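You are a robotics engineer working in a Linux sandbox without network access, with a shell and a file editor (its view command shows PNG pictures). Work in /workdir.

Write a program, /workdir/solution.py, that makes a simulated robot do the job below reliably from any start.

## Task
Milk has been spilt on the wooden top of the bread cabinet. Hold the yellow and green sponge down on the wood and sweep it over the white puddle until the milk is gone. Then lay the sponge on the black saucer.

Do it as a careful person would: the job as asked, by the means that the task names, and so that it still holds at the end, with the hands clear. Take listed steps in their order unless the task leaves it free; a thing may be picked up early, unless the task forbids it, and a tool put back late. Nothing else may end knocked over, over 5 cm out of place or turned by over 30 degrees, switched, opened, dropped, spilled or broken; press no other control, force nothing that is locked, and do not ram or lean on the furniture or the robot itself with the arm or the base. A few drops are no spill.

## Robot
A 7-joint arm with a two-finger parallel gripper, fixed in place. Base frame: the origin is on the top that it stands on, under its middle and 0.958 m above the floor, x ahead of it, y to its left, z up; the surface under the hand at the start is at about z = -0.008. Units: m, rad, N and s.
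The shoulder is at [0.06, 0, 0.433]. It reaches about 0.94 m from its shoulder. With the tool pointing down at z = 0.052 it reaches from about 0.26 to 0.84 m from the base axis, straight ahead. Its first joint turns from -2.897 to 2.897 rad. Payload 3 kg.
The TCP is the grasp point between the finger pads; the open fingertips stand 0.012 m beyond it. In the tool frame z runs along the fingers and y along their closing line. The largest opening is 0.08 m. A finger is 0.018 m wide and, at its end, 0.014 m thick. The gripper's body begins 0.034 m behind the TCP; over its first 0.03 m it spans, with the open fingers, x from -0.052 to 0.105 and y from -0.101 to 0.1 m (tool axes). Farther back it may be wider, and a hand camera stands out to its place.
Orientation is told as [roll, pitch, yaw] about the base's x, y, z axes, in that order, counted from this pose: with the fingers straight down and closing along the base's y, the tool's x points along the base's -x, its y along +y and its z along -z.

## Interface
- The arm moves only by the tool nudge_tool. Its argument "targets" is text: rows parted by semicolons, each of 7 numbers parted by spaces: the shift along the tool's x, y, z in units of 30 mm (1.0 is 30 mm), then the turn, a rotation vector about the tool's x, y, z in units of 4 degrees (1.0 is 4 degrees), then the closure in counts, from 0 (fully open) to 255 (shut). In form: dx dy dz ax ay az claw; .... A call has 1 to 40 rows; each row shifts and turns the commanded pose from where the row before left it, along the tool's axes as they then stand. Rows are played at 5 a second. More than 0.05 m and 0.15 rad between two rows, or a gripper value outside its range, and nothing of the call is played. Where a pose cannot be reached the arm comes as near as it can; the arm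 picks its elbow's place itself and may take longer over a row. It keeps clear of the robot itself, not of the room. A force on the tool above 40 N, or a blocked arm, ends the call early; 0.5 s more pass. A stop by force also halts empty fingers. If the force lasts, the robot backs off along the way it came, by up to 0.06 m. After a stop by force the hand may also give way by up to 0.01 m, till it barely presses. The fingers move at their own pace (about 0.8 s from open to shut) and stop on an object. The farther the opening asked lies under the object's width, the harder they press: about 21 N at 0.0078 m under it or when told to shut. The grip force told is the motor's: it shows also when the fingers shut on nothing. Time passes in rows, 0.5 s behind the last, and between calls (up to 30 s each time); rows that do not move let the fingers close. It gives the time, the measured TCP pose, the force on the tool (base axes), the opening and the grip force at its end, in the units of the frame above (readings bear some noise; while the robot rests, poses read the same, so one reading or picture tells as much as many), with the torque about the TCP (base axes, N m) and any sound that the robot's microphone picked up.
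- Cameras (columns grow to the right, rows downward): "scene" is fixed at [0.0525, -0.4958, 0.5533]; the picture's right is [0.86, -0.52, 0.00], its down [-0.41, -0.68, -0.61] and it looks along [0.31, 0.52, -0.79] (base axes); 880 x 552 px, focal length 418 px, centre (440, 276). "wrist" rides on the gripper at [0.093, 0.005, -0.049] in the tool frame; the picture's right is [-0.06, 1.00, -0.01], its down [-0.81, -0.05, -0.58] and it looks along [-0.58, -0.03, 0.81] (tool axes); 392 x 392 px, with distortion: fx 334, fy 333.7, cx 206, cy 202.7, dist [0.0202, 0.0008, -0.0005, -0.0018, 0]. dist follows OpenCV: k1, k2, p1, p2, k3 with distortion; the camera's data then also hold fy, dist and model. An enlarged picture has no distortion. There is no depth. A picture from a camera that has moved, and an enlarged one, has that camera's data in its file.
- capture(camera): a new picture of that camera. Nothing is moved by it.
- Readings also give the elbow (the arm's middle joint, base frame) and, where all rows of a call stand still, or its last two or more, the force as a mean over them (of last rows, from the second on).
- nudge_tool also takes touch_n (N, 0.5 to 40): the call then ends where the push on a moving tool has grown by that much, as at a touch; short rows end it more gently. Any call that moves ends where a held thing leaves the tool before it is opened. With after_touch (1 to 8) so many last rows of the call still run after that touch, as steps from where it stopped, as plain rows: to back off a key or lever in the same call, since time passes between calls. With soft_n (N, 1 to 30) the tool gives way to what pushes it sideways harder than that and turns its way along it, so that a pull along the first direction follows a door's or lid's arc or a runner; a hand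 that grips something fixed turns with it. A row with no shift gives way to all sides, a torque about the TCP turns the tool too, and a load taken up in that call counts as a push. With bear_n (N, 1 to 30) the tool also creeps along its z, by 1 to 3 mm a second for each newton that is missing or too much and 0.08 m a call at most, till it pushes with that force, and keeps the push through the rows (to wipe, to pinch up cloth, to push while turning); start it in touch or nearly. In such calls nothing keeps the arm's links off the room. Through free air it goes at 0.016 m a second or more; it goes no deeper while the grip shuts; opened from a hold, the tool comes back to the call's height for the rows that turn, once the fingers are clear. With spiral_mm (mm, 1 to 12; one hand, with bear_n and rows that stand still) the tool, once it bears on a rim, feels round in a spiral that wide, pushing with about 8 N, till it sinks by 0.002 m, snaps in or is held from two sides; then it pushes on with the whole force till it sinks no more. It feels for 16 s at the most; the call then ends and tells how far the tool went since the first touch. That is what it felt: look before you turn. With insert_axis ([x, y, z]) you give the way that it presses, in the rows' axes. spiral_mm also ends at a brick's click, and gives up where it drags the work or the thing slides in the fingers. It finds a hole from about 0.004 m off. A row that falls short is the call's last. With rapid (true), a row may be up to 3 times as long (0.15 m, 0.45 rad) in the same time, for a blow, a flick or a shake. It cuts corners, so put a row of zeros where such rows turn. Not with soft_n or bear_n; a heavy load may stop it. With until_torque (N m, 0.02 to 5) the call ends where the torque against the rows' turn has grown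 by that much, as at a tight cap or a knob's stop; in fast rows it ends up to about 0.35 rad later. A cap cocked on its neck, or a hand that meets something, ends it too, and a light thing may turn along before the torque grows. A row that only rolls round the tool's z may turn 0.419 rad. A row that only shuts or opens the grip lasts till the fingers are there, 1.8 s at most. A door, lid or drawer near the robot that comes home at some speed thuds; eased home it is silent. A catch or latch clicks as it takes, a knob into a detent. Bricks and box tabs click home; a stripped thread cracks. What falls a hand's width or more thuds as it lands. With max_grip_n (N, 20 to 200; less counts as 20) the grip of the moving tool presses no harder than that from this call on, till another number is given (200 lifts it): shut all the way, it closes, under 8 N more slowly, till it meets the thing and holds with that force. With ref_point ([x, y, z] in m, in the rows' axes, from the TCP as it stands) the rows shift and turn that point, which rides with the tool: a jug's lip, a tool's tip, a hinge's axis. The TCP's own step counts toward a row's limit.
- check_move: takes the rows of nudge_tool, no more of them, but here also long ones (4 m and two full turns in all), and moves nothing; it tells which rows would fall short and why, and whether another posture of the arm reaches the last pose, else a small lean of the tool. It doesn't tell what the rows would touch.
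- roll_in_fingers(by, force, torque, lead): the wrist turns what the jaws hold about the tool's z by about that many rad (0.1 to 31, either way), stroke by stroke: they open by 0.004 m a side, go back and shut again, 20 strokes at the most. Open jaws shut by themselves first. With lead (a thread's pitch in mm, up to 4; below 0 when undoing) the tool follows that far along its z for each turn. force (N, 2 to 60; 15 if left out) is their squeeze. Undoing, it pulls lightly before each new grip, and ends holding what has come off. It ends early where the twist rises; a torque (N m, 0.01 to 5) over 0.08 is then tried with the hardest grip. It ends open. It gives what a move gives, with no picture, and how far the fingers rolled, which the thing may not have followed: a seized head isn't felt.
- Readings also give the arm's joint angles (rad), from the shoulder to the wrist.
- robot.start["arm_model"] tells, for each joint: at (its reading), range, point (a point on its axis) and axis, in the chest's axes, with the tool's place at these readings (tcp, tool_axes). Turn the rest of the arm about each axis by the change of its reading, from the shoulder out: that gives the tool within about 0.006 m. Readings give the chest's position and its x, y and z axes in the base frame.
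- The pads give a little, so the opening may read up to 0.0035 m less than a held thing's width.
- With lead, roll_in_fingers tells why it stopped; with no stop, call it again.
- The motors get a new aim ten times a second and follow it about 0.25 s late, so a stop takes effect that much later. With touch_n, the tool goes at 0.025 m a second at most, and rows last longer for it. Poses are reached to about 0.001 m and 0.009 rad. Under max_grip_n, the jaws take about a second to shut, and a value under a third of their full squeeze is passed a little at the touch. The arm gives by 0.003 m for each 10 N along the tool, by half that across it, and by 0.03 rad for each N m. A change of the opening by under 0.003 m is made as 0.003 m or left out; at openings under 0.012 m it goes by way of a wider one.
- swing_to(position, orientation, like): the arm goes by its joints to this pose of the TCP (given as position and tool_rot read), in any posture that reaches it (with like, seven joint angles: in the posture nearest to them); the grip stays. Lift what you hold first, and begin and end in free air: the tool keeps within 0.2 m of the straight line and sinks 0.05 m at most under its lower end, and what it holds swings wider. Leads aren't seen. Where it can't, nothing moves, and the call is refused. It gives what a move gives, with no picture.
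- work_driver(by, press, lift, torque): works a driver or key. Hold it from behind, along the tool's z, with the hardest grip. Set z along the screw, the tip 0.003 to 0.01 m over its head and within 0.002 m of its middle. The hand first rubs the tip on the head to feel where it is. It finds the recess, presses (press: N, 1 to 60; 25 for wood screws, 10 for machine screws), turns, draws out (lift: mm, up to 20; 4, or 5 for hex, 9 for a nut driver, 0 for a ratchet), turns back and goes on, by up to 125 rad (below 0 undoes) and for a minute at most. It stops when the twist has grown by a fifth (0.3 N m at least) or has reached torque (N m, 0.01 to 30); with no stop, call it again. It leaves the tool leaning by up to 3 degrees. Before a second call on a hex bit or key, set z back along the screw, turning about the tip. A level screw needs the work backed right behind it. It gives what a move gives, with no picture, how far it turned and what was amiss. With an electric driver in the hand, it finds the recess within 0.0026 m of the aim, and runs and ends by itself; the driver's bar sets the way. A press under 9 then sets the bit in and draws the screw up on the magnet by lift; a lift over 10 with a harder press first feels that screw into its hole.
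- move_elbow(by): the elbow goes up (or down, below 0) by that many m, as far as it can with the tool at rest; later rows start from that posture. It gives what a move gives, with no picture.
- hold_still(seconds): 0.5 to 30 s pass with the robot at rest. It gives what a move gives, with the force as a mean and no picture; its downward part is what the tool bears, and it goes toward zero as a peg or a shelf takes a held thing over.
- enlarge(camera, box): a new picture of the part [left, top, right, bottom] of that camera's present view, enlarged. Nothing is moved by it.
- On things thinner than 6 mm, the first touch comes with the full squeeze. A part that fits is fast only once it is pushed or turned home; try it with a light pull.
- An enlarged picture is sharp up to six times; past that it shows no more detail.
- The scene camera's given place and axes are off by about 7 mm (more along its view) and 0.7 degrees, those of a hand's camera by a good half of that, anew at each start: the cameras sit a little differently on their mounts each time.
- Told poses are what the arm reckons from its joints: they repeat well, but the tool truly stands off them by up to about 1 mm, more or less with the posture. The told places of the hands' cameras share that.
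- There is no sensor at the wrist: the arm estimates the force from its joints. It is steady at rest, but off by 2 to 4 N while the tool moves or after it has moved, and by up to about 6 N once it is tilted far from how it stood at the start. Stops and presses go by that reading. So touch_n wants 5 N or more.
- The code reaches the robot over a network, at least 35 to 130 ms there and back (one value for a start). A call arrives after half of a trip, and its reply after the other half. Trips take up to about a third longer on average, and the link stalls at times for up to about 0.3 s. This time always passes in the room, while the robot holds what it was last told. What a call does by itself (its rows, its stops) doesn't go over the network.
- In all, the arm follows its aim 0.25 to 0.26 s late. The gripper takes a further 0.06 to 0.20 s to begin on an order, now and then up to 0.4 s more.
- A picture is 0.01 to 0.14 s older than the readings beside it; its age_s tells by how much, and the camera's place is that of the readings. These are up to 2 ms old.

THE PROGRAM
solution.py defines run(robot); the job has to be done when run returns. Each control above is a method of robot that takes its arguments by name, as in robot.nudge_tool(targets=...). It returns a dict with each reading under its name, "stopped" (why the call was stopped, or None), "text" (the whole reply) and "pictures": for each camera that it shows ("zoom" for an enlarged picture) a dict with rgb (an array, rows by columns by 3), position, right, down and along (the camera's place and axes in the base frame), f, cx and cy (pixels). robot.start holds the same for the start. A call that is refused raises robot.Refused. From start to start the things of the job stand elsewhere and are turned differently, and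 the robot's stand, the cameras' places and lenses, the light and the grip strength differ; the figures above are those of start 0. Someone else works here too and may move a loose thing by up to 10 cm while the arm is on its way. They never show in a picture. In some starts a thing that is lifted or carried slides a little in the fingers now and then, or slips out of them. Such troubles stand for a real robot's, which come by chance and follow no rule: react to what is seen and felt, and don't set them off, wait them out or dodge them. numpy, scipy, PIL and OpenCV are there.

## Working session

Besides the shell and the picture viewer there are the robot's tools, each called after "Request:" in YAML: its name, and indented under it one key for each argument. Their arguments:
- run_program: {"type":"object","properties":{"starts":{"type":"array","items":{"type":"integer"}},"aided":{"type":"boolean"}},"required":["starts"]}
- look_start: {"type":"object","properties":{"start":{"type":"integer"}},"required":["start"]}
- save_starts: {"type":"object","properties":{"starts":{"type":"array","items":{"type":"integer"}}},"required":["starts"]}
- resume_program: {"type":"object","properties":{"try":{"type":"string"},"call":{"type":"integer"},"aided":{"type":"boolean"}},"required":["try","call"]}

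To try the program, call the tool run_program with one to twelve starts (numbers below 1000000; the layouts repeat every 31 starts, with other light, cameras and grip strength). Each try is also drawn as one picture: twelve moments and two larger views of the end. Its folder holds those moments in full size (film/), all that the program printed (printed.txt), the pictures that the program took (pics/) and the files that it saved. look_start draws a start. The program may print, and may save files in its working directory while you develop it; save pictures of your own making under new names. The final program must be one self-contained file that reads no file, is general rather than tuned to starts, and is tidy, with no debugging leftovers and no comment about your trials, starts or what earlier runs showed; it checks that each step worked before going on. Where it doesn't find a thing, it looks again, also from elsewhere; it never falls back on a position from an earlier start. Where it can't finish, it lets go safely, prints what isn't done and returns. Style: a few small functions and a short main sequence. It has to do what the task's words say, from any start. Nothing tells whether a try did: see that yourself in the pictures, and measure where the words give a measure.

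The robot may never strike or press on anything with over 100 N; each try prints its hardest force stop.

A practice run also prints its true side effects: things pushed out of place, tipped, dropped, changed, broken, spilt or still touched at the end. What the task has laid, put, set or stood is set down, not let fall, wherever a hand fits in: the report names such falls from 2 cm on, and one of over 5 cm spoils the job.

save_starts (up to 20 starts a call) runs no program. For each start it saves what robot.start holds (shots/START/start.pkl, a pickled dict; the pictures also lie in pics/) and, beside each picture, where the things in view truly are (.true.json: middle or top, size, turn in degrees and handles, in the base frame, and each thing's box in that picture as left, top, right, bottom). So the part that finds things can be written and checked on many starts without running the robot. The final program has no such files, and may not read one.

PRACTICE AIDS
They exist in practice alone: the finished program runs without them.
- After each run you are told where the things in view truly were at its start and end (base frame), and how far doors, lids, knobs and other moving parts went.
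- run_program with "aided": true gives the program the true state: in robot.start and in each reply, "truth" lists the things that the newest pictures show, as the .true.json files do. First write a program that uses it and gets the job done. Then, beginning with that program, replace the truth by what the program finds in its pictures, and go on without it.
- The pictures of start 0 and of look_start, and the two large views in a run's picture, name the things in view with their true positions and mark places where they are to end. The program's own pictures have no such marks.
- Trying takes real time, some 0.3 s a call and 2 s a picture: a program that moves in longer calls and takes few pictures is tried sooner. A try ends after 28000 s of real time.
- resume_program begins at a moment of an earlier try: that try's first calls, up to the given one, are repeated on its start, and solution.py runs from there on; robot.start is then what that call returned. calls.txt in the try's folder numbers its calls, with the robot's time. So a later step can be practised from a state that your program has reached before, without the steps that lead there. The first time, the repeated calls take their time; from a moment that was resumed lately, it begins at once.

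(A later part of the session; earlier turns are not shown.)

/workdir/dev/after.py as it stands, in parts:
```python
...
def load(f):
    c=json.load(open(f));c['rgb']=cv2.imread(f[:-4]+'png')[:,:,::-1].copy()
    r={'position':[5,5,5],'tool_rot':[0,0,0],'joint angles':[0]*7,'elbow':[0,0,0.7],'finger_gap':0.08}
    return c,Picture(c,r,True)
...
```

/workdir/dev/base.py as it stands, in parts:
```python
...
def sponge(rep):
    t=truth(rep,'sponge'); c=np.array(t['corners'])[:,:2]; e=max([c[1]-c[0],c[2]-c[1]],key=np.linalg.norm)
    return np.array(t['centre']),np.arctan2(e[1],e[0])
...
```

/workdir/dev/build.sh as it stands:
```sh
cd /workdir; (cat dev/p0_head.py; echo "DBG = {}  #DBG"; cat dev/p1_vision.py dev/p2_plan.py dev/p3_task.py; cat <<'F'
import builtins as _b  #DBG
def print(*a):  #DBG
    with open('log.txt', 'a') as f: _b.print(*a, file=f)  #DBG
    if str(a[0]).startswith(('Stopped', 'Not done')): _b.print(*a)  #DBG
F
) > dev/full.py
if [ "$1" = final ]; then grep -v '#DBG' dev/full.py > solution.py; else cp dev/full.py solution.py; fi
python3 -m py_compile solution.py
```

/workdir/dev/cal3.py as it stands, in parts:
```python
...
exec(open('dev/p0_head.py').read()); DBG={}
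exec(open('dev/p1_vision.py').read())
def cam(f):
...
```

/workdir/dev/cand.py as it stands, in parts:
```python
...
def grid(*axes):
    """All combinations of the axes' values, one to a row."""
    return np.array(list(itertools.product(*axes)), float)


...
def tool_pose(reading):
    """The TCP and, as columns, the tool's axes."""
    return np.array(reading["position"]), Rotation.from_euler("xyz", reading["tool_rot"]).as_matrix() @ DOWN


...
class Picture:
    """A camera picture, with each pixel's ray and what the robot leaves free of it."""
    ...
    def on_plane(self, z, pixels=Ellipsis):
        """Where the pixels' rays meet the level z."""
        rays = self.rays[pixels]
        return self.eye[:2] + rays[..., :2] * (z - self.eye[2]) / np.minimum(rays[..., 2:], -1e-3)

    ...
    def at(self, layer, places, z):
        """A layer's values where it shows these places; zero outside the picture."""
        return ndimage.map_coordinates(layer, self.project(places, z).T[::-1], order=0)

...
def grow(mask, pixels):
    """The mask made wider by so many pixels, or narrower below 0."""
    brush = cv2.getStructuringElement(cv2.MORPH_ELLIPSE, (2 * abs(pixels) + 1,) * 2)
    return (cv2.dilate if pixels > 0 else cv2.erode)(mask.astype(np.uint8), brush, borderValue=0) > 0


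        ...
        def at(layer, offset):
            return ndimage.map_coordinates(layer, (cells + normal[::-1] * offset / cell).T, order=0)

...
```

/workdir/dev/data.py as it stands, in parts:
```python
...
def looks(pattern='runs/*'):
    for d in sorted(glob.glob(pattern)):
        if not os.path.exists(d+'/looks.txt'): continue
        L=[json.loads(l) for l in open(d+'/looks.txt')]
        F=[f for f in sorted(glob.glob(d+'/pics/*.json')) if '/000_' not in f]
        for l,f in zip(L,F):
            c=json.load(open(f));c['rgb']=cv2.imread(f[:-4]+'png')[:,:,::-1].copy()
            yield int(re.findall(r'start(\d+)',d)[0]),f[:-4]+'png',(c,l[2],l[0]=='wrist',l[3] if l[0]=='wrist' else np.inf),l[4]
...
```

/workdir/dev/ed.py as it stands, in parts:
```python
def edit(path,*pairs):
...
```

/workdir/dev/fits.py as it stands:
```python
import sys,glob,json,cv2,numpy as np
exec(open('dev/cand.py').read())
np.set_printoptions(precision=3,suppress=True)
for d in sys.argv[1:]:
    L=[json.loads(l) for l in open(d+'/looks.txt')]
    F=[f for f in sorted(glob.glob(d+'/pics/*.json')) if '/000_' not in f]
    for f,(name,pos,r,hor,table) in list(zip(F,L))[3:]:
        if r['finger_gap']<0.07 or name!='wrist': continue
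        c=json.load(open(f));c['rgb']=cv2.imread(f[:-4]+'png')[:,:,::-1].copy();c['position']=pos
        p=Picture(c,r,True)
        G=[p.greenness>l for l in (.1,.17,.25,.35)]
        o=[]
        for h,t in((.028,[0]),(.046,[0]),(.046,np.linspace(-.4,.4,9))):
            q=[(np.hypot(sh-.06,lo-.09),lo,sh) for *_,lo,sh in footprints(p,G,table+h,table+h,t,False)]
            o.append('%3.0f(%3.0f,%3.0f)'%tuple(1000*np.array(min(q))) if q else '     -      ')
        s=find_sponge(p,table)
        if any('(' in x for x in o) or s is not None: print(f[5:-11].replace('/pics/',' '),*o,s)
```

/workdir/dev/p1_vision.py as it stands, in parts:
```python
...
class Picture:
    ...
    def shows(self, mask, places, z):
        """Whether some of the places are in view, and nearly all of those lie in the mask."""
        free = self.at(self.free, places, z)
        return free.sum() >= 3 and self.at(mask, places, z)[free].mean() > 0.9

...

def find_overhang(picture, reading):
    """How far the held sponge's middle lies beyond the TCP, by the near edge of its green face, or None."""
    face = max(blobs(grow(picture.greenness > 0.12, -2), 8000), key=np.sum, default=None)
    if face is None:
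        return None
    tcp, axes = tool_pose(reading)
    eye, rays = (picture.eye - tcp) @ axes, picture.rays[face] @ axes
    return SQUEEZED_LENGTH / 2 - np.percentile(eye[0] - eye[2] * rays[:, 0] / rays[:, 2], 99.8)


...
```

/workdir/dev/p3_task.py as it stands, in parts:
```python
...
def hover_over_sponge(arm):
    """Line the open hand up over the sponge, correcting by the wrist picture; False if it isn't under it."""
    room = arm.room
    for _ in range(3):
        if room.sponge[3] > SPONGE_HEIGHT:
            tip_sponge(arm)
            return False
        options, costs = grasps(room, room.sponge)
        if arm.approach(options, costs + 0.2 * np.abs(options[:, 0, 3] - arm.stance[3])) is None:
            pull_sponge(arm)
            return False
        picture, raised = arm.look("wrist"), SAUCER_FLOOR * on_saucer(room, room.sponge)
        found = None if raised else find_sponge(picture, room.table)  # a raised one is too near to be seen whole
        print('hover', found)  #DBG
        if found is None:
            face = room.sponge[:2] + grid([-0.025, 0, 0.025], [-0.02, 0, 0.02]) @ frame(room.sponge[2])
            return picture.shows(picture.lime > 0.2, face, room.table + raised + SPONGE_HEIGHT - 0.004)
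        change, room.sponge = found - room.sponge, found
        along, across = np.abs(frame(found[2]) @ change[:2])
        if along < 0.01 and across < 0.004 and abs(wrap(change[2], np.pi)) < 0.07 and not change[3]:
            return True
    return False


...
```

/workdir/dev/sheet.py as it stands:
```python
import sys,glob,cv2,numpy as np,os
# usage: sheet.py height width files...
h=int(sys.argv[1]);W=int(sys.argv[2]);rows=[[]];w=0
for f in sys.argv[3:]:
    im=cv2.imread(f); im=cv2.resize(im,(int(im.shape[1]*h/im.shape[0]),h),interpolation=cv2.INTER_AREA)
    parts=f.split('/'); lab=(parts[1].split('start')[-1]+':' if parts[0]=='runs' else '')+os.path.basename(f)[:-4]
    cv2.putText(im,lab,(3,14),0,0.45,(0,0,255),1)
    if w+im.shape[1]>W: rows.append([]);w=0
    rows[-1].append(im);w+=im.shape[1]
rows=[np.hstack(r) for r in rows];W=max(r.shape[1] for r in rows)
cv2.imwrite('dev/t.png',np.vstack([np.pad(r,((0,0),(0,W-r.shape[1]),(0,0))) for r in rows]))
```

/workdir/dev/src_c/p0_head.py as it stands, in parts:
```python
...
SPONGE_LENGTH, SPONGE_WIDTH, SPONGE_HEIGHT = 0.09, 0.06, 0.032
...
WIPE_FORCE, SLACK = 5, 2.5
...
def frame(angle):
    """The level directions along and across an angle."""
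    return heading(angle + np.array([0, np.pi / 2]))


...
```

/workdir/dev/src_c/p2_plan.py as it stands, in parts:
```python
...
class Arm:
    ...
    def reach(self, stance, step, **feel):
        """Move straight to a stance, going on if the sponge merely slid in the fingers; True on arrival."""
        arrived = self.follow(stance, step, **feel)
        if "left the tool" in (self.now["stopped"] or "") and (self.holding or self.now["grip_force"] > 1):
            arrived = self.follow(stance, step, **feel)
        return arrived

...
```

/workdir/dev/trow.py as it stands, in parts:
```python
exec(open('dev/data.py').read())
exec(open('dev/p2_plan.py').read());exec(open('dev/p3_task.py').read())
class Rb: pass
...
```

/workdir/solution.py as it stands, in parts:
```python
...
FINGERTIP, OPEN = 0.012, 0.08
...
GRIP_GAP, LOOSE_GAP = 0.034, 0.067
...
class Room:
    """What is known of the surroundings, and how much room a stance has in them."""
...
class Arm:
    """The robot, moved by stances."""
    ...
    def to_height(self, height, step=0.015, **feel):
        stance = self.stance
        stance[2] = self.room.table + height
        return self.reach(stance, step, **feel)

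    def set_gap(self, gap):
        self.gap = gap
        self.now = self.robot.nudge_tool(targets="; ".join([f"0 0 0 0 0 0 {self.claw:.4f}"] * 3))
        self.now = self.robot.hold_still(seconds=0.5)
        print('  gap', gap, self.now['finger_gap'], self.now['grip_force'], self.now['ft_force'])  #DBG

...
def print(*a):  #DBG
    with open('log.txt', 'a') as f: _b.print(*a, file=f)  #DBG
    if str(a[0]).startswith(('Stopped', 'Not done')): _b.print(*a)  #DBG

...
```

```bash
cd /workdir && sh dev/build.sh final; python3 dev/sum.py 058; sed -n '/^slid/,$p' runs/058_start9/log.txt | grep -v "route\|straighten\|wall" | sed 's/ q \[[^]]*\]//' | cut -c1-170 | head -34; python3 dev/sheet.py 392 1600 $(ls runs/058_start9/pics/*wrist.png | sed -n 10,17p)
```

```text
6 pu sa(0.86) sp h T10 o2 W(l0. f0.052 c0.068) d0 sa(0.89) SLID REGRIP DROPPED sp h! T10 o13 sa(0.90) sa(0.80)
9 pu sa(0.89) sp h T12 LEFT o5 W(l0. f0.052 c0.068) d0 sa(0.82) SLID REGRIP DROPPED sp h! T28 o-3 LEFT REGRIP sa!(0.31) REGRIP DROPPED sp! sp! sp! sp!
10 pu sa(0.87) sp h T12 o1 W(l0. f0.052 c0.068) d0 sa(0.55) SLID REGRIP DROPPED sp h! T13 o16 sa(0.88) sa(0.84)
13 pu sa(0.85) wall(0.464>0.473,0.012) sp h T6 o12 W(l0. f0.052 c0.068) d0 sa(0.87) SLID REGRIP DROPPED sp h! T12 o18 sa(0.88) sa(0.82)
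18 pu sa(0.89) sp h T6 o3 W(l0. f0.052 c1.) d2 d2 d0 sa(0.74) SLID REGRIP DROPPED sp h! T29 o11 sa(0.89) sa(0.80)
22 pu sa(0.91) wall(0.460>0.460,0.011) sp h T5 o10 W(l0. f0.052 c1.) d0 SLID REGRIP DROPPED sp h T12 o4 sa(0.91) sa(0.88)
slid
  gap 0.034 0.0338 0.1 [-0.7, 1.5, -2.1]
  gap 0.034 0.0338 0.0 [-0.4, 1.6, -1.9]
regrip
dropped [0.6975, -0.1278, 0.1007]
  gap 0.08 0.08 0.1 [-0.6, 1.4, -2.0]
  t97 2 {} [-0.199  0.611  0.119  0.202 -0.002] F [-1.7, 0.6, -0.5] g 0.08 0.1  []
locate sponge [ 0.698 -0.128] -> [ 0.725 -0.128  1.428  0.032] 
  t100 7 {} [-0.199  0.644  0.091  0.899 -0.   ] F [0.1, 0.6, -0.1] g 0.08 0.0  []
  t103 7 {} [-0.201  0.677  0.06   1.63   0.005] F [-1.2, 1.8, -1.1] g 0.08 0.1  []
hover None
  t105 7 {'touch_n': 9} [-0.2    0.678  0.036  1.626 -0.002] F [0.2, -0.6, 3.5] g 0.08 0.0  []
  t110 64 {'touch_n': 9} [-0.2    0.682  0.028  1.625 -0.032] F [0.1, 1.0, 6.6] g 0.08 0.1 stopped in row 20: the force on the tool changed by as much as was asked; the c
touch 0.028499999999999998 [-0.25, -0.41, 0.01]
  t110 1 {} [-0.2    0.682  0.032  1.628 -0.028] F [-1.1, 2.1, 4.5] g 0.08 0.1  []
  gap 0.034 0.0347 5.2 [0.7, 1.5, 4.6]
  t115 2 {} [-0.199  0.68   0.056  1.625 -0.019] F [-1.0, 0.6, -2.2] g 0.0345 4.2  []
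   held -0.002698519709786941
overhang -0.002698519709786941 -0.27552583886850174
  t116 9 {} [-0.202  0.67   0.071  1.638 -0.016] F [-0.9, 2.0, -0.3] g 0.0338 1.9 stopped in row 1: the held thing left the tool; the commanded pose is now the measured o
  gap 0.034 0.0338 2.6 [-0.7, 0.7, 0.0]
regrip
  t120 9 {} [-0.212  0.555  0.253  1.64  -0.002] F [-0.9, 2.2, -1.0] g 0.0338 3.0  []
   held -0.008010879007848158
locate saucer [ 0.638 -0.128] -> None [ 0.314  0.642 -0.126  0.314  1.     0.41 ]
  t124 10 {} [-0.214  0.542  0.428  0.978  0.003] F [0.1, 1.6, -2.8] g 0.0338 2.2  []
  gap 0.034 0.0338 2.1 [-0.4, 0.5, -3.3]
regrip
dropped [0.5901, -0.1152, 0.4284]
  gap 0.08 0.08 0.0 [-0.6, 0.7, -2.9]
  t131 9 {} [-0.247  0.515  0.116  0.97   0.031] F [-0.4, 0.7, 0.6] g 0.08 0.0  []
locate sponge [ 0.59  -0.115] -> None 
  t133 6 {} [-0.202  0.508  0.118  0.357  0.02 ] F [-0.5, 1.4, -2.4] g 0.08 0.1  []
  t135 6 {} [-0.156  0.501  0.12  -0.27  -0.001] F [-1.2, 1.3, -1.7] g 0.08 0.1  []
```

View /workdir/dev/t.png

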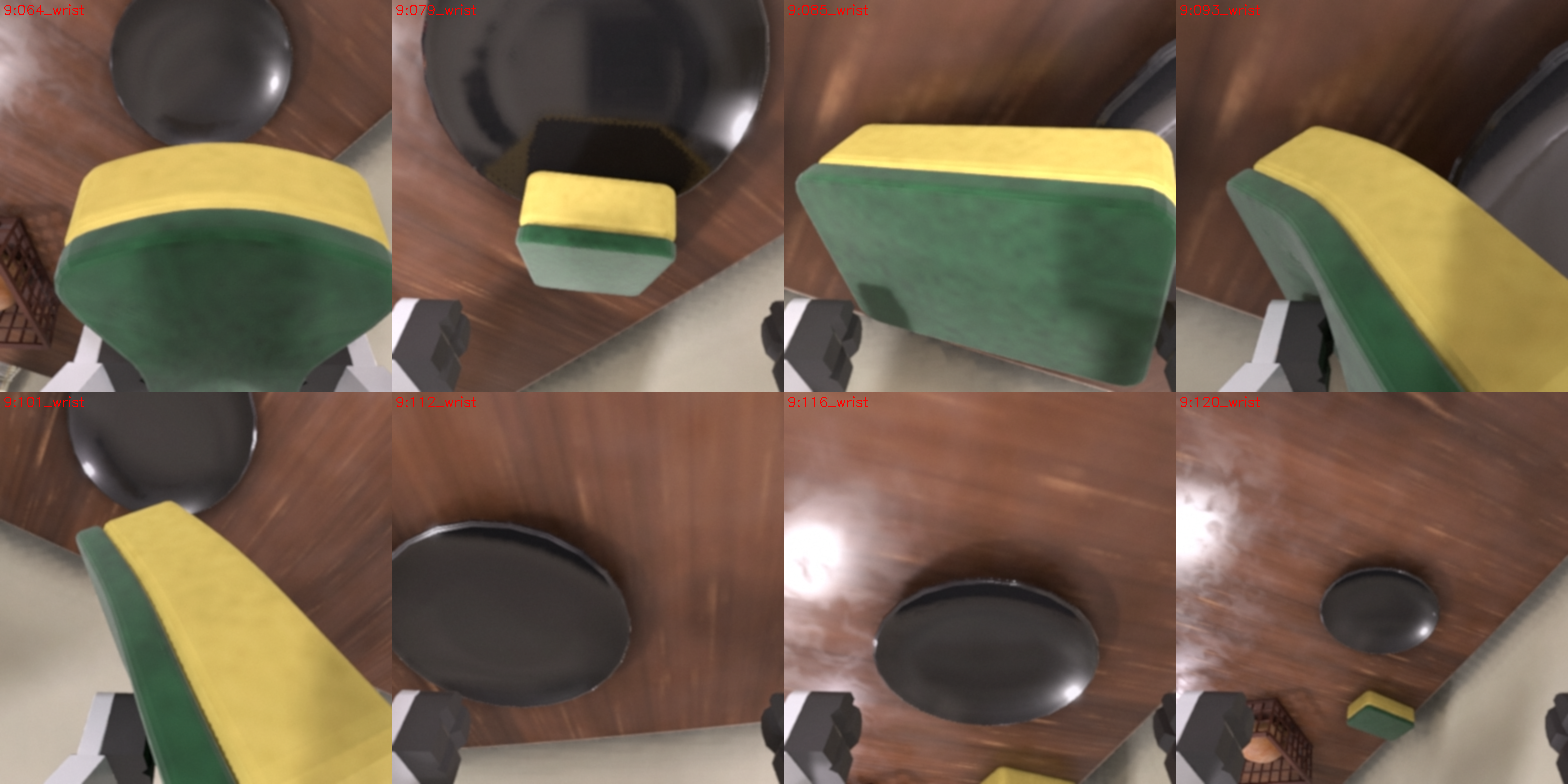

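```bash
cd /workdir && cp solution.py dev/cand.py; python3 dev/fits.py runs/058_start9 | head -5; python3 - <<'E'
import glob,collections
C=collections.defaultdict(list)
for d in sorted(glob.glob('runs/04[789]_*')+glob.glob('runs/05[0123678]_*')):
    try: L=open(d+'/log.txt').read().split('\n')
    except OSError: continue
    for i,l in enumerate(L):
        w=l.split()
        if w[:1]==['gap']:
            k=w[1]+(' after slid' if 'slid' in L[i-2:i] else '')
            C[k].append(float(w[3]))
for k,v in C.items(): v=sorted(v);print(k,len(v),v[:8],v[-8:])
E
grep -n "SLACK" dev/p*.py; sed -n '/^dropped/q;p' runs/011_start39/log.txt | tail -6 | cut -c1-200; grep -h -B3 "^regrip" $(grep -L "^mode" runs/0[2-5]*/log.txt) | sed 's/ q \[[^]]*\]//' | cut -c1-150 | head -60
```

```text
058_start9 017   5( 93, 63)   7( 83, 58)   7( 83, 58) [ 0.225 -0.213  1.854  0.032]
058_start9 023   6( 89, 65)  17( 77, 50)  14( 79, 50) [ 0.224 -0.215  1.834  0.032]
058_start9 079  45( 85, 15)  50( 73, 13)  54( 72,  9) [ 0.725 -0.128  1.428  0.032]
058_start9 120      -         4( 86, 61)   6( 92, 54) [ 0.834 -0.179  0.612  0.032]
058_start9 123      -        33( 57, 55)  24( 67, 54) None
0.036 132 [0.0, 0.0, 0.0, 0.0, 0.0, 0.0, 0.0, 0.0] [0.2, 0.2, 0.2, 0.2, 0.2, 0.2, 0.2, 0.2]
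0.08 259 [0.0, 0.0, 0.0, 0.0, 0.0, 0.0, 0.0, 0.0] [0.2, 0.2, 0.2, 0.2, 0.2, 0.2, 0.2, 0.9]
0.008 16 [3.5, 4.7, 4.7, 4.9, 5.0, 5.2, 5.4, 5.5] [5.6, 7.2, 7.8, 8.1, 9.1, 9.3, 10.9, 12.1]
0.034 136 [0.0, 0.0, 0.0, 0.0, 0.0, 0.0, 0.1, 0.1] [9.4, 9.5, 9.6, 9.6, 9.6, 9.6, 9.8, 10.2]
0.067 72 [0.0, 0.0, 0.0, 0.0, 0.0, 0.0, 0.0, 0.0] [0.1, 0.2, 0.2, 0.2, 0.2, 0.2, 0.5, 3.1]
0.046 84 [0.0, 0.0, 0.0, 0.0, 0.0, 0.0, 0.0, 0.0] [0.1, 0.1, 0.1, 0.1, 0.2, 0.2, 0.2, 1.1]
0.013 41 [3.2, 4.0, 4.3, 4.4, 4.5, 5.1, 5.3, 5.3] [7.2, 7.3, 7.3, 7.6, 7.7, 7.8, 8.1, 11.9]
0.034 after slid 48 [0.0, 0.0, 0.0, 0.0, 0.0, 0.0, 0.0, 0.0] [0.1, 0.1, 0.2, 0.2, 0.2, 0.2, 0.2, 0.2]
dev/p0_head.py:37:WIPE_FORCE, SLACK = 5, 2.5
dev/p2_plan.py:195:        return self.gap == GRIP_GAP and (self.now["grip_force"] > SLACK or self.now["finger_gap"] > GRIP_GAP + 0.004)
dev/p2_plan.py:205:        if self.gap == GRIP_GAP and self.now["grip_force"] <= SLACK:
wipe [-0.247  0.738  0.016  0.072  0.   ] [ 0.007 -0.017]
  t94 2 {} [-0.246  0.74   0.028  0.07  -0.003] F [-1.1, 0.0, 1.4] g 0.036 7.6 q [-0.2  1.2 -0.   1.1  0.1  0.8 -0.1]  []
  t97 9 {'touch_n': 5} [-0.247  0.739  0.004  0.071 -0.002] F [-1.8, -0.9, 2.5] g 0.0358 7.2 q [-0.2  1.3 -0.   1.1  0.1  0.8 -0.1] stopped in row 9: the force on the tool changed by as much a []
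  t100 14 {'bear_n': 5} [-0.245  0.739  0.007  0.07  -0.004] F [-1.6, -1.6, 1.0] g 0.0354 5.9 q [-0.2  1.3 -0.   1.1  0.1  0.8 -0.1]  []
  t102 15 {'bear_n': 5} [-0.198  0.727  0.004  0.029  0.002] F [-2.0, 0.2, 0.2] g 0.0338 0.1 q [-0.2  1.3 -0.   1.2  0.1  0.7 -0.1] stopped in row 6: the held thing left the tool; the commande []
  t103 4 {} [-0.199  0.727  0.053  0.03   0.002] F [-0.8, 1.2, 0.9] g 0.0338 0.0 q [-0.2  1.1 -0.   1.3  0.1  0.7 -0.1]  []
```

```bash
cd /workdir && cat > dev/widths.py <<'E'
import sys,glob,json,cv2,numpy as np
exec(open('dev/cand.py').read())
for d in sys.argv[1:]:
    try: log=open(d+'/log.txt').read()
    except OSError: continue
    if 'hover None' not in log: continue
    hov=[l for l in log.split('\n') if l.startswith('hover')]
    L=[json.loads(l) for l in open(d+'/looks.txt')]
    F=[f for f in sorted(glob.glob(d+'/pics/*.json')) if '/000_' not in f]
    for f,(name,pos,r,hor,table) in zip(F,L):
        if r['finger_gap']<0.07 or name!='wrist' or abs(r['position'][2]-table-0.06)>0.003: continue
        c=json.load(open(f));c['rgb']=cv2.imread(f[:-4]+'png')[:,:,::-1].copy();c['position']=pos
        p=Picture(c,r,True);tcp,ax=tool_pose(r)
        o=[]
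        for top in (table+.028,table+.039):
            m=grow(p.lime>0.2,-3)&p.free
            y=(p.on_plane(top,m)-tcp[:2])@ax[:2,1]
            bes=tcp[:2]+grid([-.025,0,.025],[-.04,.04])@ax[:2,:2].T
            fr=p.at(p.free,bes,top)
            o.append('%4.0f %4.0f w%3.0f  %d/%d |'%(*1000*np.percentile(y,[1,99]),1000*np.ptp(np.percentile(y,[1,99])),p.at(p.lime>.2,bes,top)[fr].sum(),fr.sum()))
        print(f[5:-11].replace('/pics/',' '),*o,hov.pop(0) if hov else '')
E
python3 dev/widths.py runs/04[789]_* runs/05[0123678]_*
```

```text
048_start486371 058  -27   36 w 63  0/6 |  -24   30 w 54  0/6 | hover None
049_start209882 054  -23   40 w 63  3/6 |  -20   34 w 54  0/5 | hover None
050_start477933 023  -31   28 w 59  0/6 |  -27   24 w 51  0/4 | hover None
051_start117316 054  -32   30 w 62  0/6 |  -27   26 w 53  0/5 | hover None
051_start868204 027  -26   31 w 58  0/6 |  -23   27 w 50  0/4 | hover None
052_start237330 049  -30   31 w 61  0/6 |  -26   27 w 53  0/5 | hover None
052_start267156 023  -27   31 w 58  0/6 |  -22   28 w 50  0/6 | hover None
052_start275678 033  -31   27 w 58  0/6 |  -28   22 w 50  0/6 | hover [0.08  0.306 1.756 0.06 ]
052_start275678 037  -27   30 w 57  0/6 |  -25   25 w 49  0/6 | hover None
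052_start671662 052  -30   30 w 60  0/6 |  -26   26 w 52  0/4 | hover None
052_start771929 025  -28   31 w 59  0/6 |  -24   26 w 51  0/5 | hover None
053_start10 022  -30   31 w 61  0/6 |  -26   28 w 54  0/6 | hover [ 0.261 -0.133  2.978  0.06 ]
053_start10 077  -35   35 w 69  0/6 |  -30   31 w 60  0/6 | hover None
053_start14 028  -30   27 w 57  0/6 |  -27   23 w 50  0/6 | hover [0.238 0.368 2.39  0.06 ]
053_start14 160  -64   -6 w 58  3/6 |  -57   -6 w 51  3/6 | hover None
053_start14 201  -31   31 w 62  0/6 |  -28   27 w 55  0/6 | hover [0.495 0.055 1.375 0.06 ]
053_start22 025  -27   30 w 57  0/6 |  -23   25 w 49  0/6 | hover [0.225 0.354 1.053 0.06 ]
053_start22 076  -42   46 w 89  5/6 |  -37   39 w 76  3/6 | hover None
056_start22 027  -26   31 w 57  0/6 |  -23   26 w 49  0/5 | hover [0.224 0.354 1.058 0.032]
056_start22 077  -43   45 w 88  5/6 |  -37   38 w 75  3/6 | hover [0.428 0.325 2.242 0.032]
056_start22 083  -45   61 w105  4/6 |  -39   51 w 90  3/6 | hover None
057_start10 022  -31   31 w 61  0/6 |  -27   27 w 54  0/6 | hover [ 0.261 -0.133  2.979  0.032]
057_start10 075  -35   36 w 71  0/6 |  -30   32 w 63  1/6 | hover None
057_start13 024  -29   30 w 58  0/6 |  -24   26 w 50  0/6 | hover [ 0.383 -0.086  0.241  0.032]
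057_start13 075  -33   38 w 71  1/6 |  -28   33 w 61  0/6 | hover None
057_start18 026  -53   26 w 79  0/6 |  -45   23 w 68  1/6 | hover [0.209 0.226 0.592 0.032]
057_start18 084  -39   42 w 82  4/6 |  -33   37 w 70  0/6 | hover None
057_start22 026  -26   31 w 57  0/6 |  -23   26 w 49  0/6 | hover [0.224 0.353 1.059 0.032]
057_start22 029  -29   28 w 57  0/6 |  -25   23 w 48  0/6 | hover None
057_start22 109  -56   24 w 80  2/6 |  -48   20 w 69  1/6 | hover None
057_start22 116  -39   40 w 79  3/6 |  -33   34 w 67  0/6 | hover [0.454 0.384 3.024 0.032]
057_start22 172  -32   30 w 62  0/6 |  -28   25 w 53  0/6 | hover [0.449 0.382 1.306 0.032]
057_start6 022  -30   29 w 59  0/6 |  -27   24 w 50  0/6 | hover [ 0.253 -0.15   0.912  0.032]
057_start6 077  -32   41 w 73  1/6 |  -28   35 w 63  0/6 | hover [ 0.363 -0.175  3.109  0.032]
057_start6 080  -31   42 w 72  1/6 |  -27   36 w 62  0/6 | hover None
057_start9 023  -31   33 w 63  0/6 |  -26   28 w 54  0/5 | hover [ 0.222 -0.21   1.844  0.032]
057_start9 082  -40   45 w 85  3/6 |  -34   38 w 72  1/5 | hover None
058_start10 022  -30   31 w 61  0/6 |  -27   27 w 54  0/6 | hover [ 0.261 -0.133  2.978  0.032]
058_start10 076  -37   33 w 70  0/6 |  -32   30 w 62  0/6 | hover None
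058_start13 024  -27   31 w 58  0/6 |  -23   27 w 50  0/6 | hover [ 0.383 -0.087  0.239  0.032]
058_start13 074  -32   38 w 70  1/6 |  -28   33 w 60  1/6 | hover None
058_start18 026  -53   26 w 79  0/6 |  -46   23 w 68  1/6 | hover [0.209 0.226 0.59  0.032]
058_start18 092  -35   38 w 73  1/6 |  -30   32 w 63  0/6 | hover None
058_start6 022  -30   29 w 59  0/6 |  -27   24 w 50  0/6 | hover [ 0.253 -0.15   0.909  0.032]
058_start6 077  -28   40 w 67  2/6 |  -24   34 w 58  1/6 | hover None
058_start9 023  -30   33 w 63  0/6 |  -26   28 w 54  0/5 | hover [ 0.224 -0.215  1.834  0.032]
058_start9 085  -53   55 w107  6/6 |  -45   46 w 91  4/5 | hover None
```

```bash
cd /workdir && sed -i 's/\[-.04,.04\]/[-.037,.037]/' dev/widths.py && python3 dev/widths.py runs/05[3678]_* | awk '$0 ~ /[3-6]\/[3-6] \|/'; python3 - <<'E'
import sys; sys.path.insert(0,'dev')
from ed import edit
edit('dev/p0_head.py',('WIPE_FORCE, SLACK = 5, 2.5','WIPE_FORCE, SLACK = 5, 1'))
edit('dev/p2_plan.py',('self.now["grip_force"] > 1)','self.now["grip_force"] > SLACK)'))
edit('dev/p3_task.py',
('''            face = room.sponge[:2] + grid([-0.025, 0, 0.025], [-0.02, 0, 0.02]) @ frame(room.sponge[2])
            return picture.shows(picture.lime > 0.2, face, room.table + raised + SPONGE_HEIGHT - 0.004)
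''','''            return lies_as_expected(picture, room.table + raised, room.sponge)
'''))
edit('dev/p1_vision.py',
('''def find_overhang(''','''def lies_as_expected(picture, table, sponge):
    """Whether the sponge's colours cover its expected middle, but not the places beside it where the fingers go."""
    inside, beside = (picture.shows(picture.lime > 0.2, sponge[:2] + grid([-0.025, 0, 0.025], across) @ frame(sponge[2]),
                                    table + SPONGE_FACE) for across in ([-0.02, 0, 0.02], [-0.037, 0.037]))
    return inside and not beside


def find_overhang('''),
('''    inside, beside = (picture.shows(picture.lime > 0.2, sponge[:2] + grid([-0.025, 0, 0.025], across) @ frame(sponge[2]),
                                    table + SPONGE_FACE) for across in ([-0.02, 0, 0.02], [-0.037, 0.037]))
    return inside and not beside
''','''    def covered(*across):
        places = sponge[:2] + grid([-0.025, 0, 0.025], across) @ frame(sponge[2])
        return picture.shows(picture.lime > 0.2, places, table + SPONGE_HEIGHT - 0.004)

    return covered(-0.02, 0, 0.02) and not covered(-0.037, 0.037)
'''))
E
python3 dev/inject.py 9:G 18:G 22:H 3:A 6:C 10:D 13:G 14:H 20:G 25:H
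```

```text
053_start14 160  -64   -6 w 58  3/6 |  -57   -6 w 51  3/6 | hover None
053_start22 076  -42   46 w 89  6/6 |  -37   39 w 76  6/6 | hover None
056_start22 077  -43   45 w 88  6/6 |  -37   38 w 75  6/6 | hover [0.428 0.325 2.242 0.032]
056_start22 083  -45   61 w105  4/6 |  -39   51 w 90  4/6 | hover None
057_start18 084  -39   42 w 82  5/6 |  -33   37 w 70  2/6 | hover None
057_start22 116  -39   40 w 79  4/6 |  -33   34 w 67  1/6 | hover [0.454 0.384 3.024 0.032]
057_start9 082  -40   45 w 85  5/6 |  -34   38 w 72  2/6 | hover None
058_start13 074  -32   38 w 70  3/6 |  -28   33 w 60  0/6 | hover None
058_start18 092  -35   38 w 73  5/6 |  -30   32 w 63  0/6 | hover None
058_start9 085  -53   55 w107  6/6 |  -45   46 w 91  6/6 | hover None
```

Request:
run_program:
  starts: [9,18,22,3,6,10,13,14,20,25]

```text
start 9: the program ran to its end; ended at 148 s after 104 calls; force stops 0; side effects: none; picture: runs/059_start9/film.png
truly, at the start (base frame, m): sponge middle [0.224, -0.213, 0.016]; saucer middle [0.637, -0.128, 0.01], turned -34.0 degrees
truly, at the end (base frame, m): sponge middle [0.643, -0.129, 0.027]; saucer middle [0.64, -0.129, 0.01], turned -37.0 degrees; bread roll middle [0.883, -0.415, 0.027]
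truly, parts that move: utensil drawer slides from 0 (shut) to 340 (open) mm: 49.9 at the start, 49.9 to 49.9 on the way, 49.9 at the end

start 18: the program ran to its end; ended at 151 s after 103 calls; force stops 0; side effects: none; picture: runs/059_start18/film.png
truly, at the start (base frame, m): sponge middle [0.206, 0.223, 0.01]; saucer middle [0.392, 0.332, 0.004], turned -93.0 degrees
truly, at the end (base frame, m): sponge middle [0.393, 0.33, 0.021]; saucer middle [0.392, 0.332, 0.004], turned -93.0 degrees
truly, parts that move: order pad drawer slides from 0 (shut) to 340 (open) mm: 0 at the start, 0 to 0 on the way, 0 at the end

start 22: the program ran to its end; ended at 130 s after 88 calls; force stops 0; side effects: none; picture: runs/059_start22/film.png
truly, at the start (base frame, m): sponge middle [0.231, 0.366, 0.009]; saucer middle [0.472, 0.283, 0.004], turned 77.0 degrees
truly, at the end (base frame, m): sponge middle [0.472, 0.275, 0.02]; saucer middle [0.475, 0.277, 0.004], turned 77.0 degrees; bread roll middle [0.825, 0.248, 0.02]; roll basket middle [0.873, 0.284, 0.028], turned 37.0 degrees
truly, parts that move: utensil drawer slides from 0 (shut) to 340 (open) mm: 47.5 at the start, 47.5 to 47.5 on the way, 47.5 at the end; order pad drawer slides from 0 (shut) to 340 (open) mm: 0 at the start, 0 to 0 on the way, 0 at the end

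start 3: the program ran to its end; ended at 216 s after 146 calls; force stops 0; side effects: none; picture: runs/059_start3/film.png
truly, at the start (base frame, m): sponge middle [0.261, 0.113, 0.012]; saucer middle [0.213, 0.273, 0.006], turned 150.0 degrees
truly, at the end (base frame, m): sponge middle [0.099, 0.29, 0.022]; saucer middle [0.098, 0.291, 0.006], turned 147.0 degrees
truly, parts that move: utensil drawer slides from 0 (shut) to 340 (open) mm: 27.3 at the start, 27.3 to 27.3 on the way, 27.3 at the end; order pad drawer slides from 0 (shut) to 340 (open) mm: 0 at the start, 0 to 0 on the way, 0 at the end

start 6: the program ran to its end; ended at 127 s after 84 calls; force stops 0; side effects: sponge was dropped, not set down; picture: runs/059_start6/film.png
truly, at the start (base frame, m): sponge middle [0.255, -0.147, 0.011]; saucer middle [0.468, -0.13, 0.006], turned -161.0 degrees
truly, at the end (base frame, m): sponge middle [0.469, -0.131, 0.022]; saucer middle [0.467, -0.131, 0.006], turned -162.0 degrees
truly, parts that move: utensil drawer slides from 0 (shut) to 340 (open) mm: 51 at the start, 51 to 51 on the way, 51 at the end

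start 10: the program ran to its end; ended at 131 s after 89 calls; force stops 0; side effects: none; picture: runs/059_start10/film.png
truly, at the start (base frame, m): sponge middle [0.261, -0.133, 0.015]; saucer middle [0.334, 0.21, 0.01], turned -3.0 degrees
truly, at the end (base frame, m): sponge middle [0.334, 0.204, 0.026]; saucer middle [0.335, 0.21, 0.01], turned -3.0 degrees
truly, parts that move: utensil drawer slides from 0 (shut) to 340 (open) mm: 38.7 at the start, 38.7 to 38.7 on the way, 38.7 at the end; order pad drawer slides from 0 (shut) to 340 (open) mm: 0 at the start, 0 to 0 on the way, 0 at the end

start 13: the program ran to its end; ended at 231 s after 183 calls; force stops 0; side effects: none; picture: runs/059_start13/film.png
truly, at the start (base frame, m): sponge middle [0.389, -0.085, 0.01]; saucer middle [0.328, 0.222, 0.005], turned 9.0 degrees
truly, at the end (base frame, m): sponge middle [0.347, 0.224, 0.022]; saucer middle [0.342, 0.229, 0.005], turned 8.0 degrees
truly, parts that move: utensil drawer slides from 0 (shut) to 340 (open) mm: 35.5 at the start, 35.5 to 35.5 on the way, 35.5 at the end; order pad drawer slides from 0 (shut) to 340 (open) mm: 0 at the start, 0 to 0 on the way, 0 at the end

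start 14: the program ran to its end; ended at 134 s after 91 calls; force stops 0; side effects: none; picture: runs/059_start14/film.png
truly, at the start (base frame, m): sponge middle [0.233, 0.374, 0.009]; saucer middle [0.403, 0.391, 0.003], turned 90.0 degrees; bread roll middle [0.827, 0.332, 0.02]
truly, at the end (base frame, m): sponge middle [0.415, 0.374, 0.024]; saucer middle [0.425, 0.389, 0.003], turned 97.0 degrees; bread roll middle [0.827, 0.332, 0.02]
truly, parts that move: utensil drawer slides from 0 (shut) to 340 (open) mm: 54.1 at the start, 54.1 to 54.1 on the way, 54.1 at the end; order pad drawer slides from 0 (shut) to 340 (open) mm: 0 at the start, 0 to 0 on the way, 0 at the end

start 20: the program ran to its end; ended at 178 s after 123 calls; force stops 0; side effects: none; picture: runs/059_start20/film.png
truly, at the start (base frame, m): sponge middle [0.011, -0.2, 0.015]; saucer middle [0.455, 0.076, 0.009], turned -43.0 degrees; bread roll middle [0.748, -0.096, 0.026]
truly, at the end (base frame, m): sponge middle [0.451, 0.078, 0.026]; saucer middle [0.451, 0.076, 0.009], turned -45.0 degrees; bread roll middle [0.748, -0.096, 0.026]; roll basket middle [0.808, -0.101, 0.033], turned -5.0 degrees
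truly, parts that move: utensil drawer slides from 0 (shut) to 340 (open) mm: 0 at the start, 0 to 0 on the way, 0 at the end; order pad drawer slides from 0 (shut) to 340 (open) mm: 0 at the start, 0 to 0 on the way, 0 at the end

start 25: the program ran to its end; ended at 161 s after 114 calls; force stops 0; side effects: none; picture: runs/059_start25/film.png
truly, at the start (base frame, m): sponge middle [0.008, 0.294, 0.013]; saucer middle [0.358, 0.262, 0.008], turned 171.0 degrees
truly, at the end (base frame, m): sponge middle [0.372, 0.261, 0.024]; saucer middle [0.374, 0.263, 0.008], turned 169.0 degrees
truly, parts that move: utensil drawer slides from 0 (shut) to 340 (open) mm: 0 at the start, 0 to 0 on the way, 0 at the end; order pad drawer slides from 0 (shut) to 340 (open) mm: 0 at the start, 0 to 0 on the way, 0 at the end
```

```bash
cd /workdir && sh dev/build.sh final; python3 dev/sum.py 059; sed -n '/^slid/,$p' runs/059_start6/log.txt | grep -v "route\|straighten\|wall" | sed 's/ q \[[^]]*\]//' | cut -c1-170; echo ==== 3; grep "^locate\|^drag\|^over \|^laid\|^moved\|^touch\|^wipe\|^topple" runs/059_start3/log.txt | cut -c1-150
```

```text
3 pu sa(0.79) wall(0.293>0.314,0.012) sp h T11 o4 SLID REGRIP DROPPED sp h T9 o9 W(l0. f0.052 c0.068) d0 sa(0.84) sa(0.64) sa(0.74) sp NOAP DRAG sp h T12 o7 sa(0.89) sa(0.81)
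6 pu sa(0.86) sp h T11 o4 W(l0. f0.052 c0.068) d0 sa(0.87) SLID REGRIP DROPPED sp h! T26 o12 sa(0.87) sa(0.88)
9 pu sa(0.90) sp h T12 LEFT LEFT o4 W(l0. f0.052 c0.068) d0 sa(0.85) SLID REGRIP DROPPED sp h! T29 o-3 sa!(0.43) sa(0.81) MOVED sa(0.51) sa(0.85)
10 pu sa(0.88) sp h T13 o-0 W(l0. f0.052 c0.068) d0 sa(0.57) SLID REGRIP DROPPED sp h! T28 o2 sa(0.86) sa(0.84)
13 pu sa(0.86) wall(0.465>0.473,0.011) sp h T6 o11 W(l0. f0.052 c0.068) d0 sa(0.87) SLID REGRIP DROPPED sp NOAP DRAG sp h NOAP DRAG sp h! sp h h! sp h! sp h! sp h h h! T31 o8 sa(0.90) sa(0.85)
14 pu! pu sa(0.91) sp h T5 o8 W(l0. f0.052 c0.068) d0 sa(0.91) SLID REGRIP DROPPED sp h! T21 o22 sa(0.90) sa(0.87)
18 pu sa(0.88) sp h T6 o3 W(l0. f0.052 c1.) d3 d3 d0 sa(0.72) SLID REGRIP DROPPED sp h! T34 o3 sa(0.80) sa(0.71)
20 pu sa(0.91) sp h T12 o13 W(l0. f0.052 c0.068) d0 sa(0.90) SLID REGRIP DROPPED sp NOAP DRAG sp h T11 LEFT LEFT o5 LEFT sa(0.90) sa(0.89)
22 pu sa(0.91) wall(0.460>0.461,0.011) sp h T5 o9 W(l0. f0.052 c1.) d0 sa(0.93) SLID REGRIP DROPPED sp h! T21 o5 sa(0.91) sa(0.89)
25 pu sa(0.85) wall(0.465>0.473,0.012) sp NOAP DRAG sp chk h T10 o9 W(l0. f0.052 c1.) d0 sa(0.91) SLID REGRIP DROPPED sp h! T21 o6 sa(0.91) sa(0.90)
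slid
  gap 0.034 0.0338 0.1 [1.9, -1.4, 0.6]
  gap 0.034 0.0338 0.1 [1.8, -1.4, 0.6]
regrip
dropped [0.4719, -0.1534, 0.2395]
  gap 0.08 0.08 0.2 [1.7, -1.7, 0.7]
  t89 4 {} [-0.368  0.407  0.12   0.002 -0.   ] F [0.2, -1.2, 0.2] g 0.08 0.1  []
locate sponge [ 0.472 -0.153] -> [ 0.469 -0.141  2.511  0.032] 
  t91 3 {} [-0.33   0.427  0.058 -0.309  0.004] F [0.5, -2.0, -1.2] g 0.08 0.0  []
hover None
  t93 7 {'touch_n': 9} [-0.328  0.427  0.034 -0.309  0.002] F [0.6, -0.9, -0.3] g 0.08 0.2  []
  t97 63 {'touch_n': 9} [-0.328  0.428  0.025 -0.309  0.005] F [3.7, -0.5, -0.5] g 0.08 0.0 stopped in row 17: the force on the tool changed by as much as was asked; the 
touch 0.026000000000000002 [0.04, 0.46, 0.17]
  t98 1 {} [-0.328  0.427  0.029 -0.309  0.001] F [2.0, 0.5, -1.1] g 0.08 0.1  []
  gap 0.034 0.0365 8.6 [1.9, 0.4, -1.0]
  t102 3 {} [-0.328  0.427  0.06  -0.307  0.004] F [1.0, -0.5, -0.8] g 0.0365 8.3  []
   held 0.011996196692422821
overhang 0.011996196692422821 -0.08921285463686923
  t105 8 {} [-0.351  0.418  0.238 -0.429  0.002] F [0.7, -2.3, -3.0] g 0.0365 8.0  []
   held 0.012545100831277849
locate saucer [ 0.466 -0.128] -> [ 0.466 -0.128] [ 0.873  0.466 -0.128  0.885  0.993  1.   ]
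  t107 5 {} [-0.292  0.414  0.128 -0.497  0.006] F [2.6, 0.6, 1.8] g 0.0365 8.1  []
   held 0.012521283566843983
over [ 0.464 -0.128] 0.9062713023776244
  t111 13 {'touch_n': 9} [-0.292  0.415  0.065 -0.497  0.003] F [0.4, 0.4, 0.3] g 0.0365 8.1  []
  t116 21 {'touch_n': 5} [-0.293  0.415  0.026 -0.496  0.003] F [1.8, 0.3, 0.8] g 0.0365 8.3  []
  gap 0.067 0.0665 0.0 [1.4, 1.3, 0.7]
  t120 1 {} [-0.292  0.414  0.033 -0.497 -0.   ] F [0.5, -0.4, -1.9] g 0.0665 0.0  []
  gap 0.08 0.0795 0.0 [1.1, -2.5, -0.8]
  t124 3 {} [-0.292  0.414  0.074 -0.497  0.002] F [2.6, 0.0, -1.0] g 0.0795 0.1  []
  t125 3 {} [-0.23   0.384  0.144 -0.646  0.   ] F [2.0, -2.1, -2.0] g 0.0795 0.0  []
locate saucer [ 0.466 -0.128] -> [ 0.464 -0.128] [ 0.875  0.464 -0.128  0.904  0.984  0.746]
laid [ 0.468 -0.13   2.342  0.032] [ 0.464 -0.128]
  t127 2 {} [-0.229  0.384  0.199 -0.647 -0.004] F [2.5, -1.8, -1.7] g 0.0795 0.1  []
Done: the milk is gone, the sponge is on the saucer.
==== 3
locate puddle [0.403 0.33 ] -> [0.39  0.322] 
locate saucer [0.216 0.268] -> [0.206 0.272] [0.793 0.206 0.272 0.809 0.99  0.843]
locate sponge [0.264 0.112] -> [0.263 0.11  2.376 0.032] 
touch 0.0109 [0.29, -0.11, -0.01]
locate sponge [0.39  0.322] -> [0.395 0.311 2.558 0.032] 
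touch 0.0091 [0.2, -0.07, 0.15]
wipe [0.654 0.454 0.019 0.044 0.   ] [0.052 0.068]
locate saucer [0.206 0.272] -> [0.212 0.27 ] [0.84  0.212 0.27  0.849 0.995 0.996]
over [0.212 0.272] 0.8518894406187214
locate saucer [0.212 0.27 ] -> [0.102 0.288] [0.635 0.102 0.288 0.637 0.999 0.597]
locate saucer [0.102 0.288] -> [0.102 0.286] [0.737 0.102 0.286 0.737 1.    0.808]
laid [0.192 0.269 1.567 0.032] [0.102 0.286]
locate sponge [0.192 0.269] -> [0.213 0.269 1.304 0.032] 
drag [ 1.081  0.347  0.041 -1.347  0.1  ] [ 0.996  0.339  0.041 -1.263  0.1  ]
locate sponge [0.234 0.248] -> [0.232 0.252 1.249 0.032] 
touch 0.0118 [0.17, -0.06, 0.08]
locate saucer [0.102 0.286] -> [0.1   0.292] [0.894 0.1   0.292 0.903 0.995 0.977]
over [0.098 0.294] 0.6027370232923588
locate saucer [0.1   0.292] -> [0.098 0.296] [0.805 0.098 0.296 0.805 1.    0.976]
laid [0.098 0.294 1.297 0.032] [0.098 0.296]
```

View /workdir/runs/059_start3/film.png

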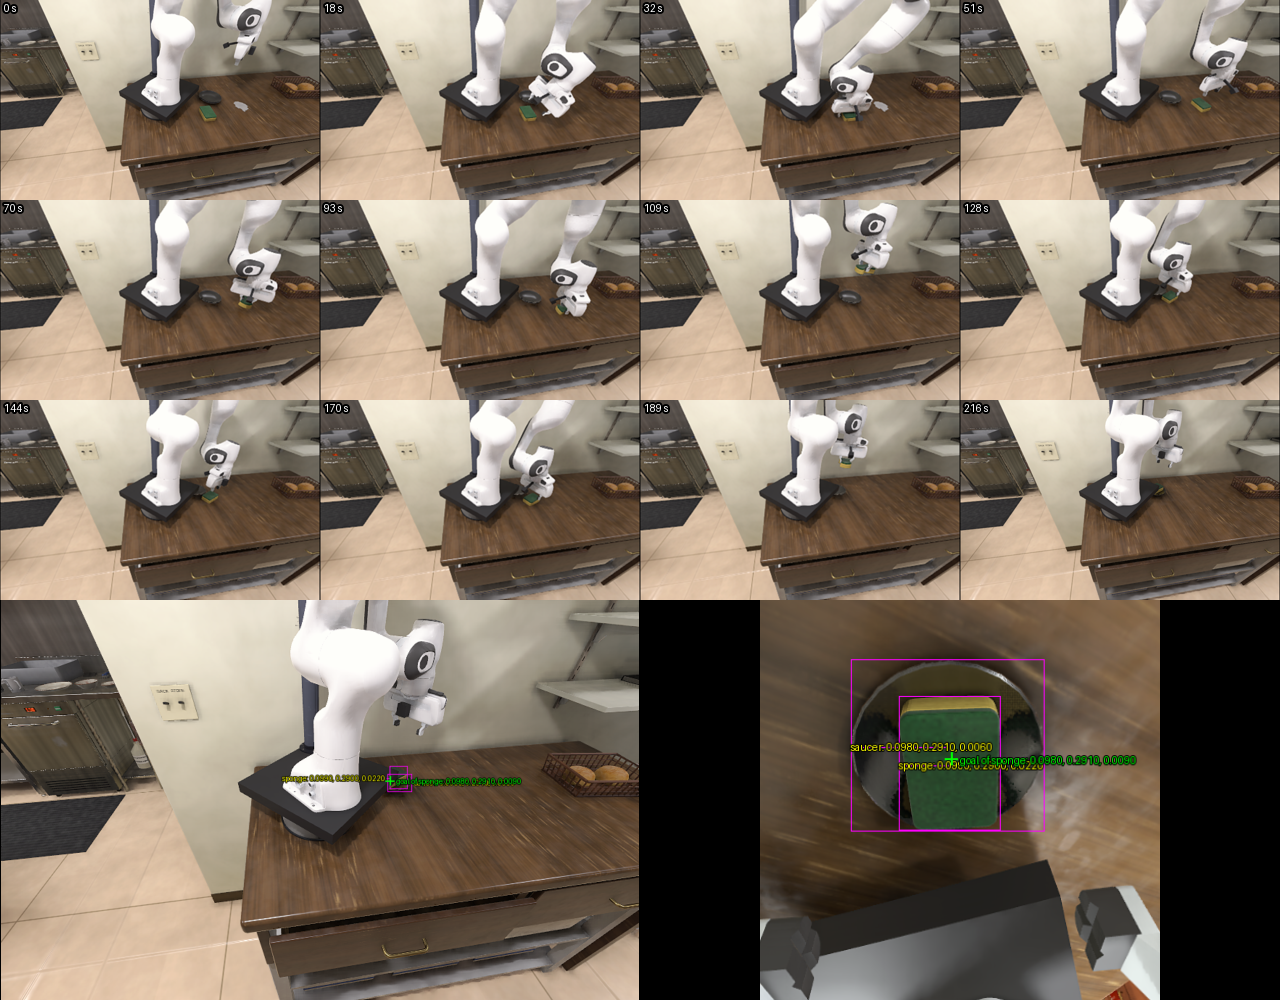

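```bash
cd /workdir && grep -m1 -A8 "^over " runs/059_start3/log.txt | sed 's/ q \[[^]]*\]//' | cut -c1-150; tail -36 runs/059_start6/calls.txt | tr '\n' ';'; sh dev/build.sh; cat >> solution.py <<'E'


def run(robot):
    arm = Arm.__new__(Arm)
    arm.robot, arm.now, arm.room, arm.gap = robot, robot.hold_still(seconds=0.5), Room(), GRIP_GAP
    arm.room.table = -0.001
    for h in np.arange(0.044, 0.017, -0.003):
        arm.to_height(h, 0.002)
        r = robot.hold_still(seconds=0.5)
        _b.print(round(arm.height, 4), r["ft_force"], r["grip_force"])
        if r["ft_force"][2] > 5:
            break
    arm.set_gap(0.055)
    arm.to_height(arm.height + 0.005)
    arm.set_gap(LOOSE_GAP)
    arm.to_height(arm.height + 0.008)
    arm.set_gap(OPEN)
    arm.to_height(0.15)
E
```

```text
over [0.212 0.272] 0.8518894406187214
  t115 14 {'touch_n': 9} [ 1.052  0.303  0.06   0.257 -0.003] F [-0.9, -1.1, 1.4] g 0.0335 9.3  []
  t120 20 {'touch_n': 5} [ 1.052  0.303  0.022  0.257 -0.003] F [-0.3, 0.0, 1.7] g 0.0335 9.8  []
  gap 0.067 0.0677 0.0 [0.1, -1.7, 0.5]
  t123 1 {} [1.052 0.303 0.031 0.257 0.001] F [0.1, -1.6, -1.4] g 0.0677 0.1  []
  gap 0.08 0.0796 0.0 [0.0, -1.7, -1.4]
  t127 3 {} [1.052 0.303 0.071 0.259 0.   ] F [-0.5, -2.0, -0.2] g 0.0796 0.0  []
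   route [1.052 0.303 0.071 0.259 0.   ] [0.995 0.29  0.121 0.349 0.075] firm 0.025 0.019 0.019 loose 0.068 True
   straighten t128 [ 1.052  0.5    0.     2.877  0.    -0.235 -0.259] [1.075, 0.501, -0.03, 2.876, -0.051, -0.234, -0.213] None
49 84.0 s nudge_tool;50 85.1 s hold_still;51 86.7 s nudge_tool;52 87.8 s hold_still;53 88.0 s check_move;54 89.4 s nudge_tool;55 89.5 s capture;56 89.8 s check_move;57 91.0 s nudge_tool;58 91.1 s capture;59 93.2 s nudge_tool;60 97.2 s nudge_tool;61 98.0 s nudge_tool;62 99.6 s nudge_tool;63 100.7 s hold_still;64 102.2 s nudge_tool;65 102.3 s capture;66 102.6 s check_move;67 104.8 s nudge_tool;68 104.9 s capture;69 105.8 s check_move;70 107.4 s nudge_tool;71 107.5 s capture;72 111.2 s nudge_tool;73 116.0 s nudge_tool;74 117.7 s nudge_tool;75 118.8 s hold_still;76 119.7 s nudge_tool;77 121.3 s nudge_tool;78 122.4 s hold_still;79 123.7 s nudge_tool;80 123.8 s check_move;81 125.0 s nudge_tool;82 125.1 s capture;83 125.8 s check_move;84 126.8 s nudge_tool;
```

```bash
cd /workdir && tail -22 solution.py
```

```text
import builtins as _b  #DBG
def print(*a):  #DBG
    with open('log.txt', 'a') as f: _b.print(*a, file=f)  #DBG
    if str(a[0]).startswith(('Stopped', 'Not done')): _b.print(*a)  #DBG


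def run(robot):
    arm = Arm.__new__(Arm)
    arm.robot, arm.now, arm.room, arm.gap = robot, robot.hold_still(seconds=0.5), Room(), GRIP_GAP
    arm.room.table = -0.001
    for h in np.arange(0.044, 0.017, -0.003):
        arm.to_height(h, 0.002)
        r = robot.hold_still(seconds=0.5)
        _b.print(round(arm.height, 4), r["ft_force"], r["grip_force"])
        if r["ft_force"][2] > 5:
            break
    arm.set_gap(0.055)
    arm.to_height(arm.height + 0.005)
    arm.set_gap(LOOSE_GAP)
    arm.to_height(arm.height + 0.008)
    arm.set_gap(OPEN)
    arm.to_height(0.15)
```

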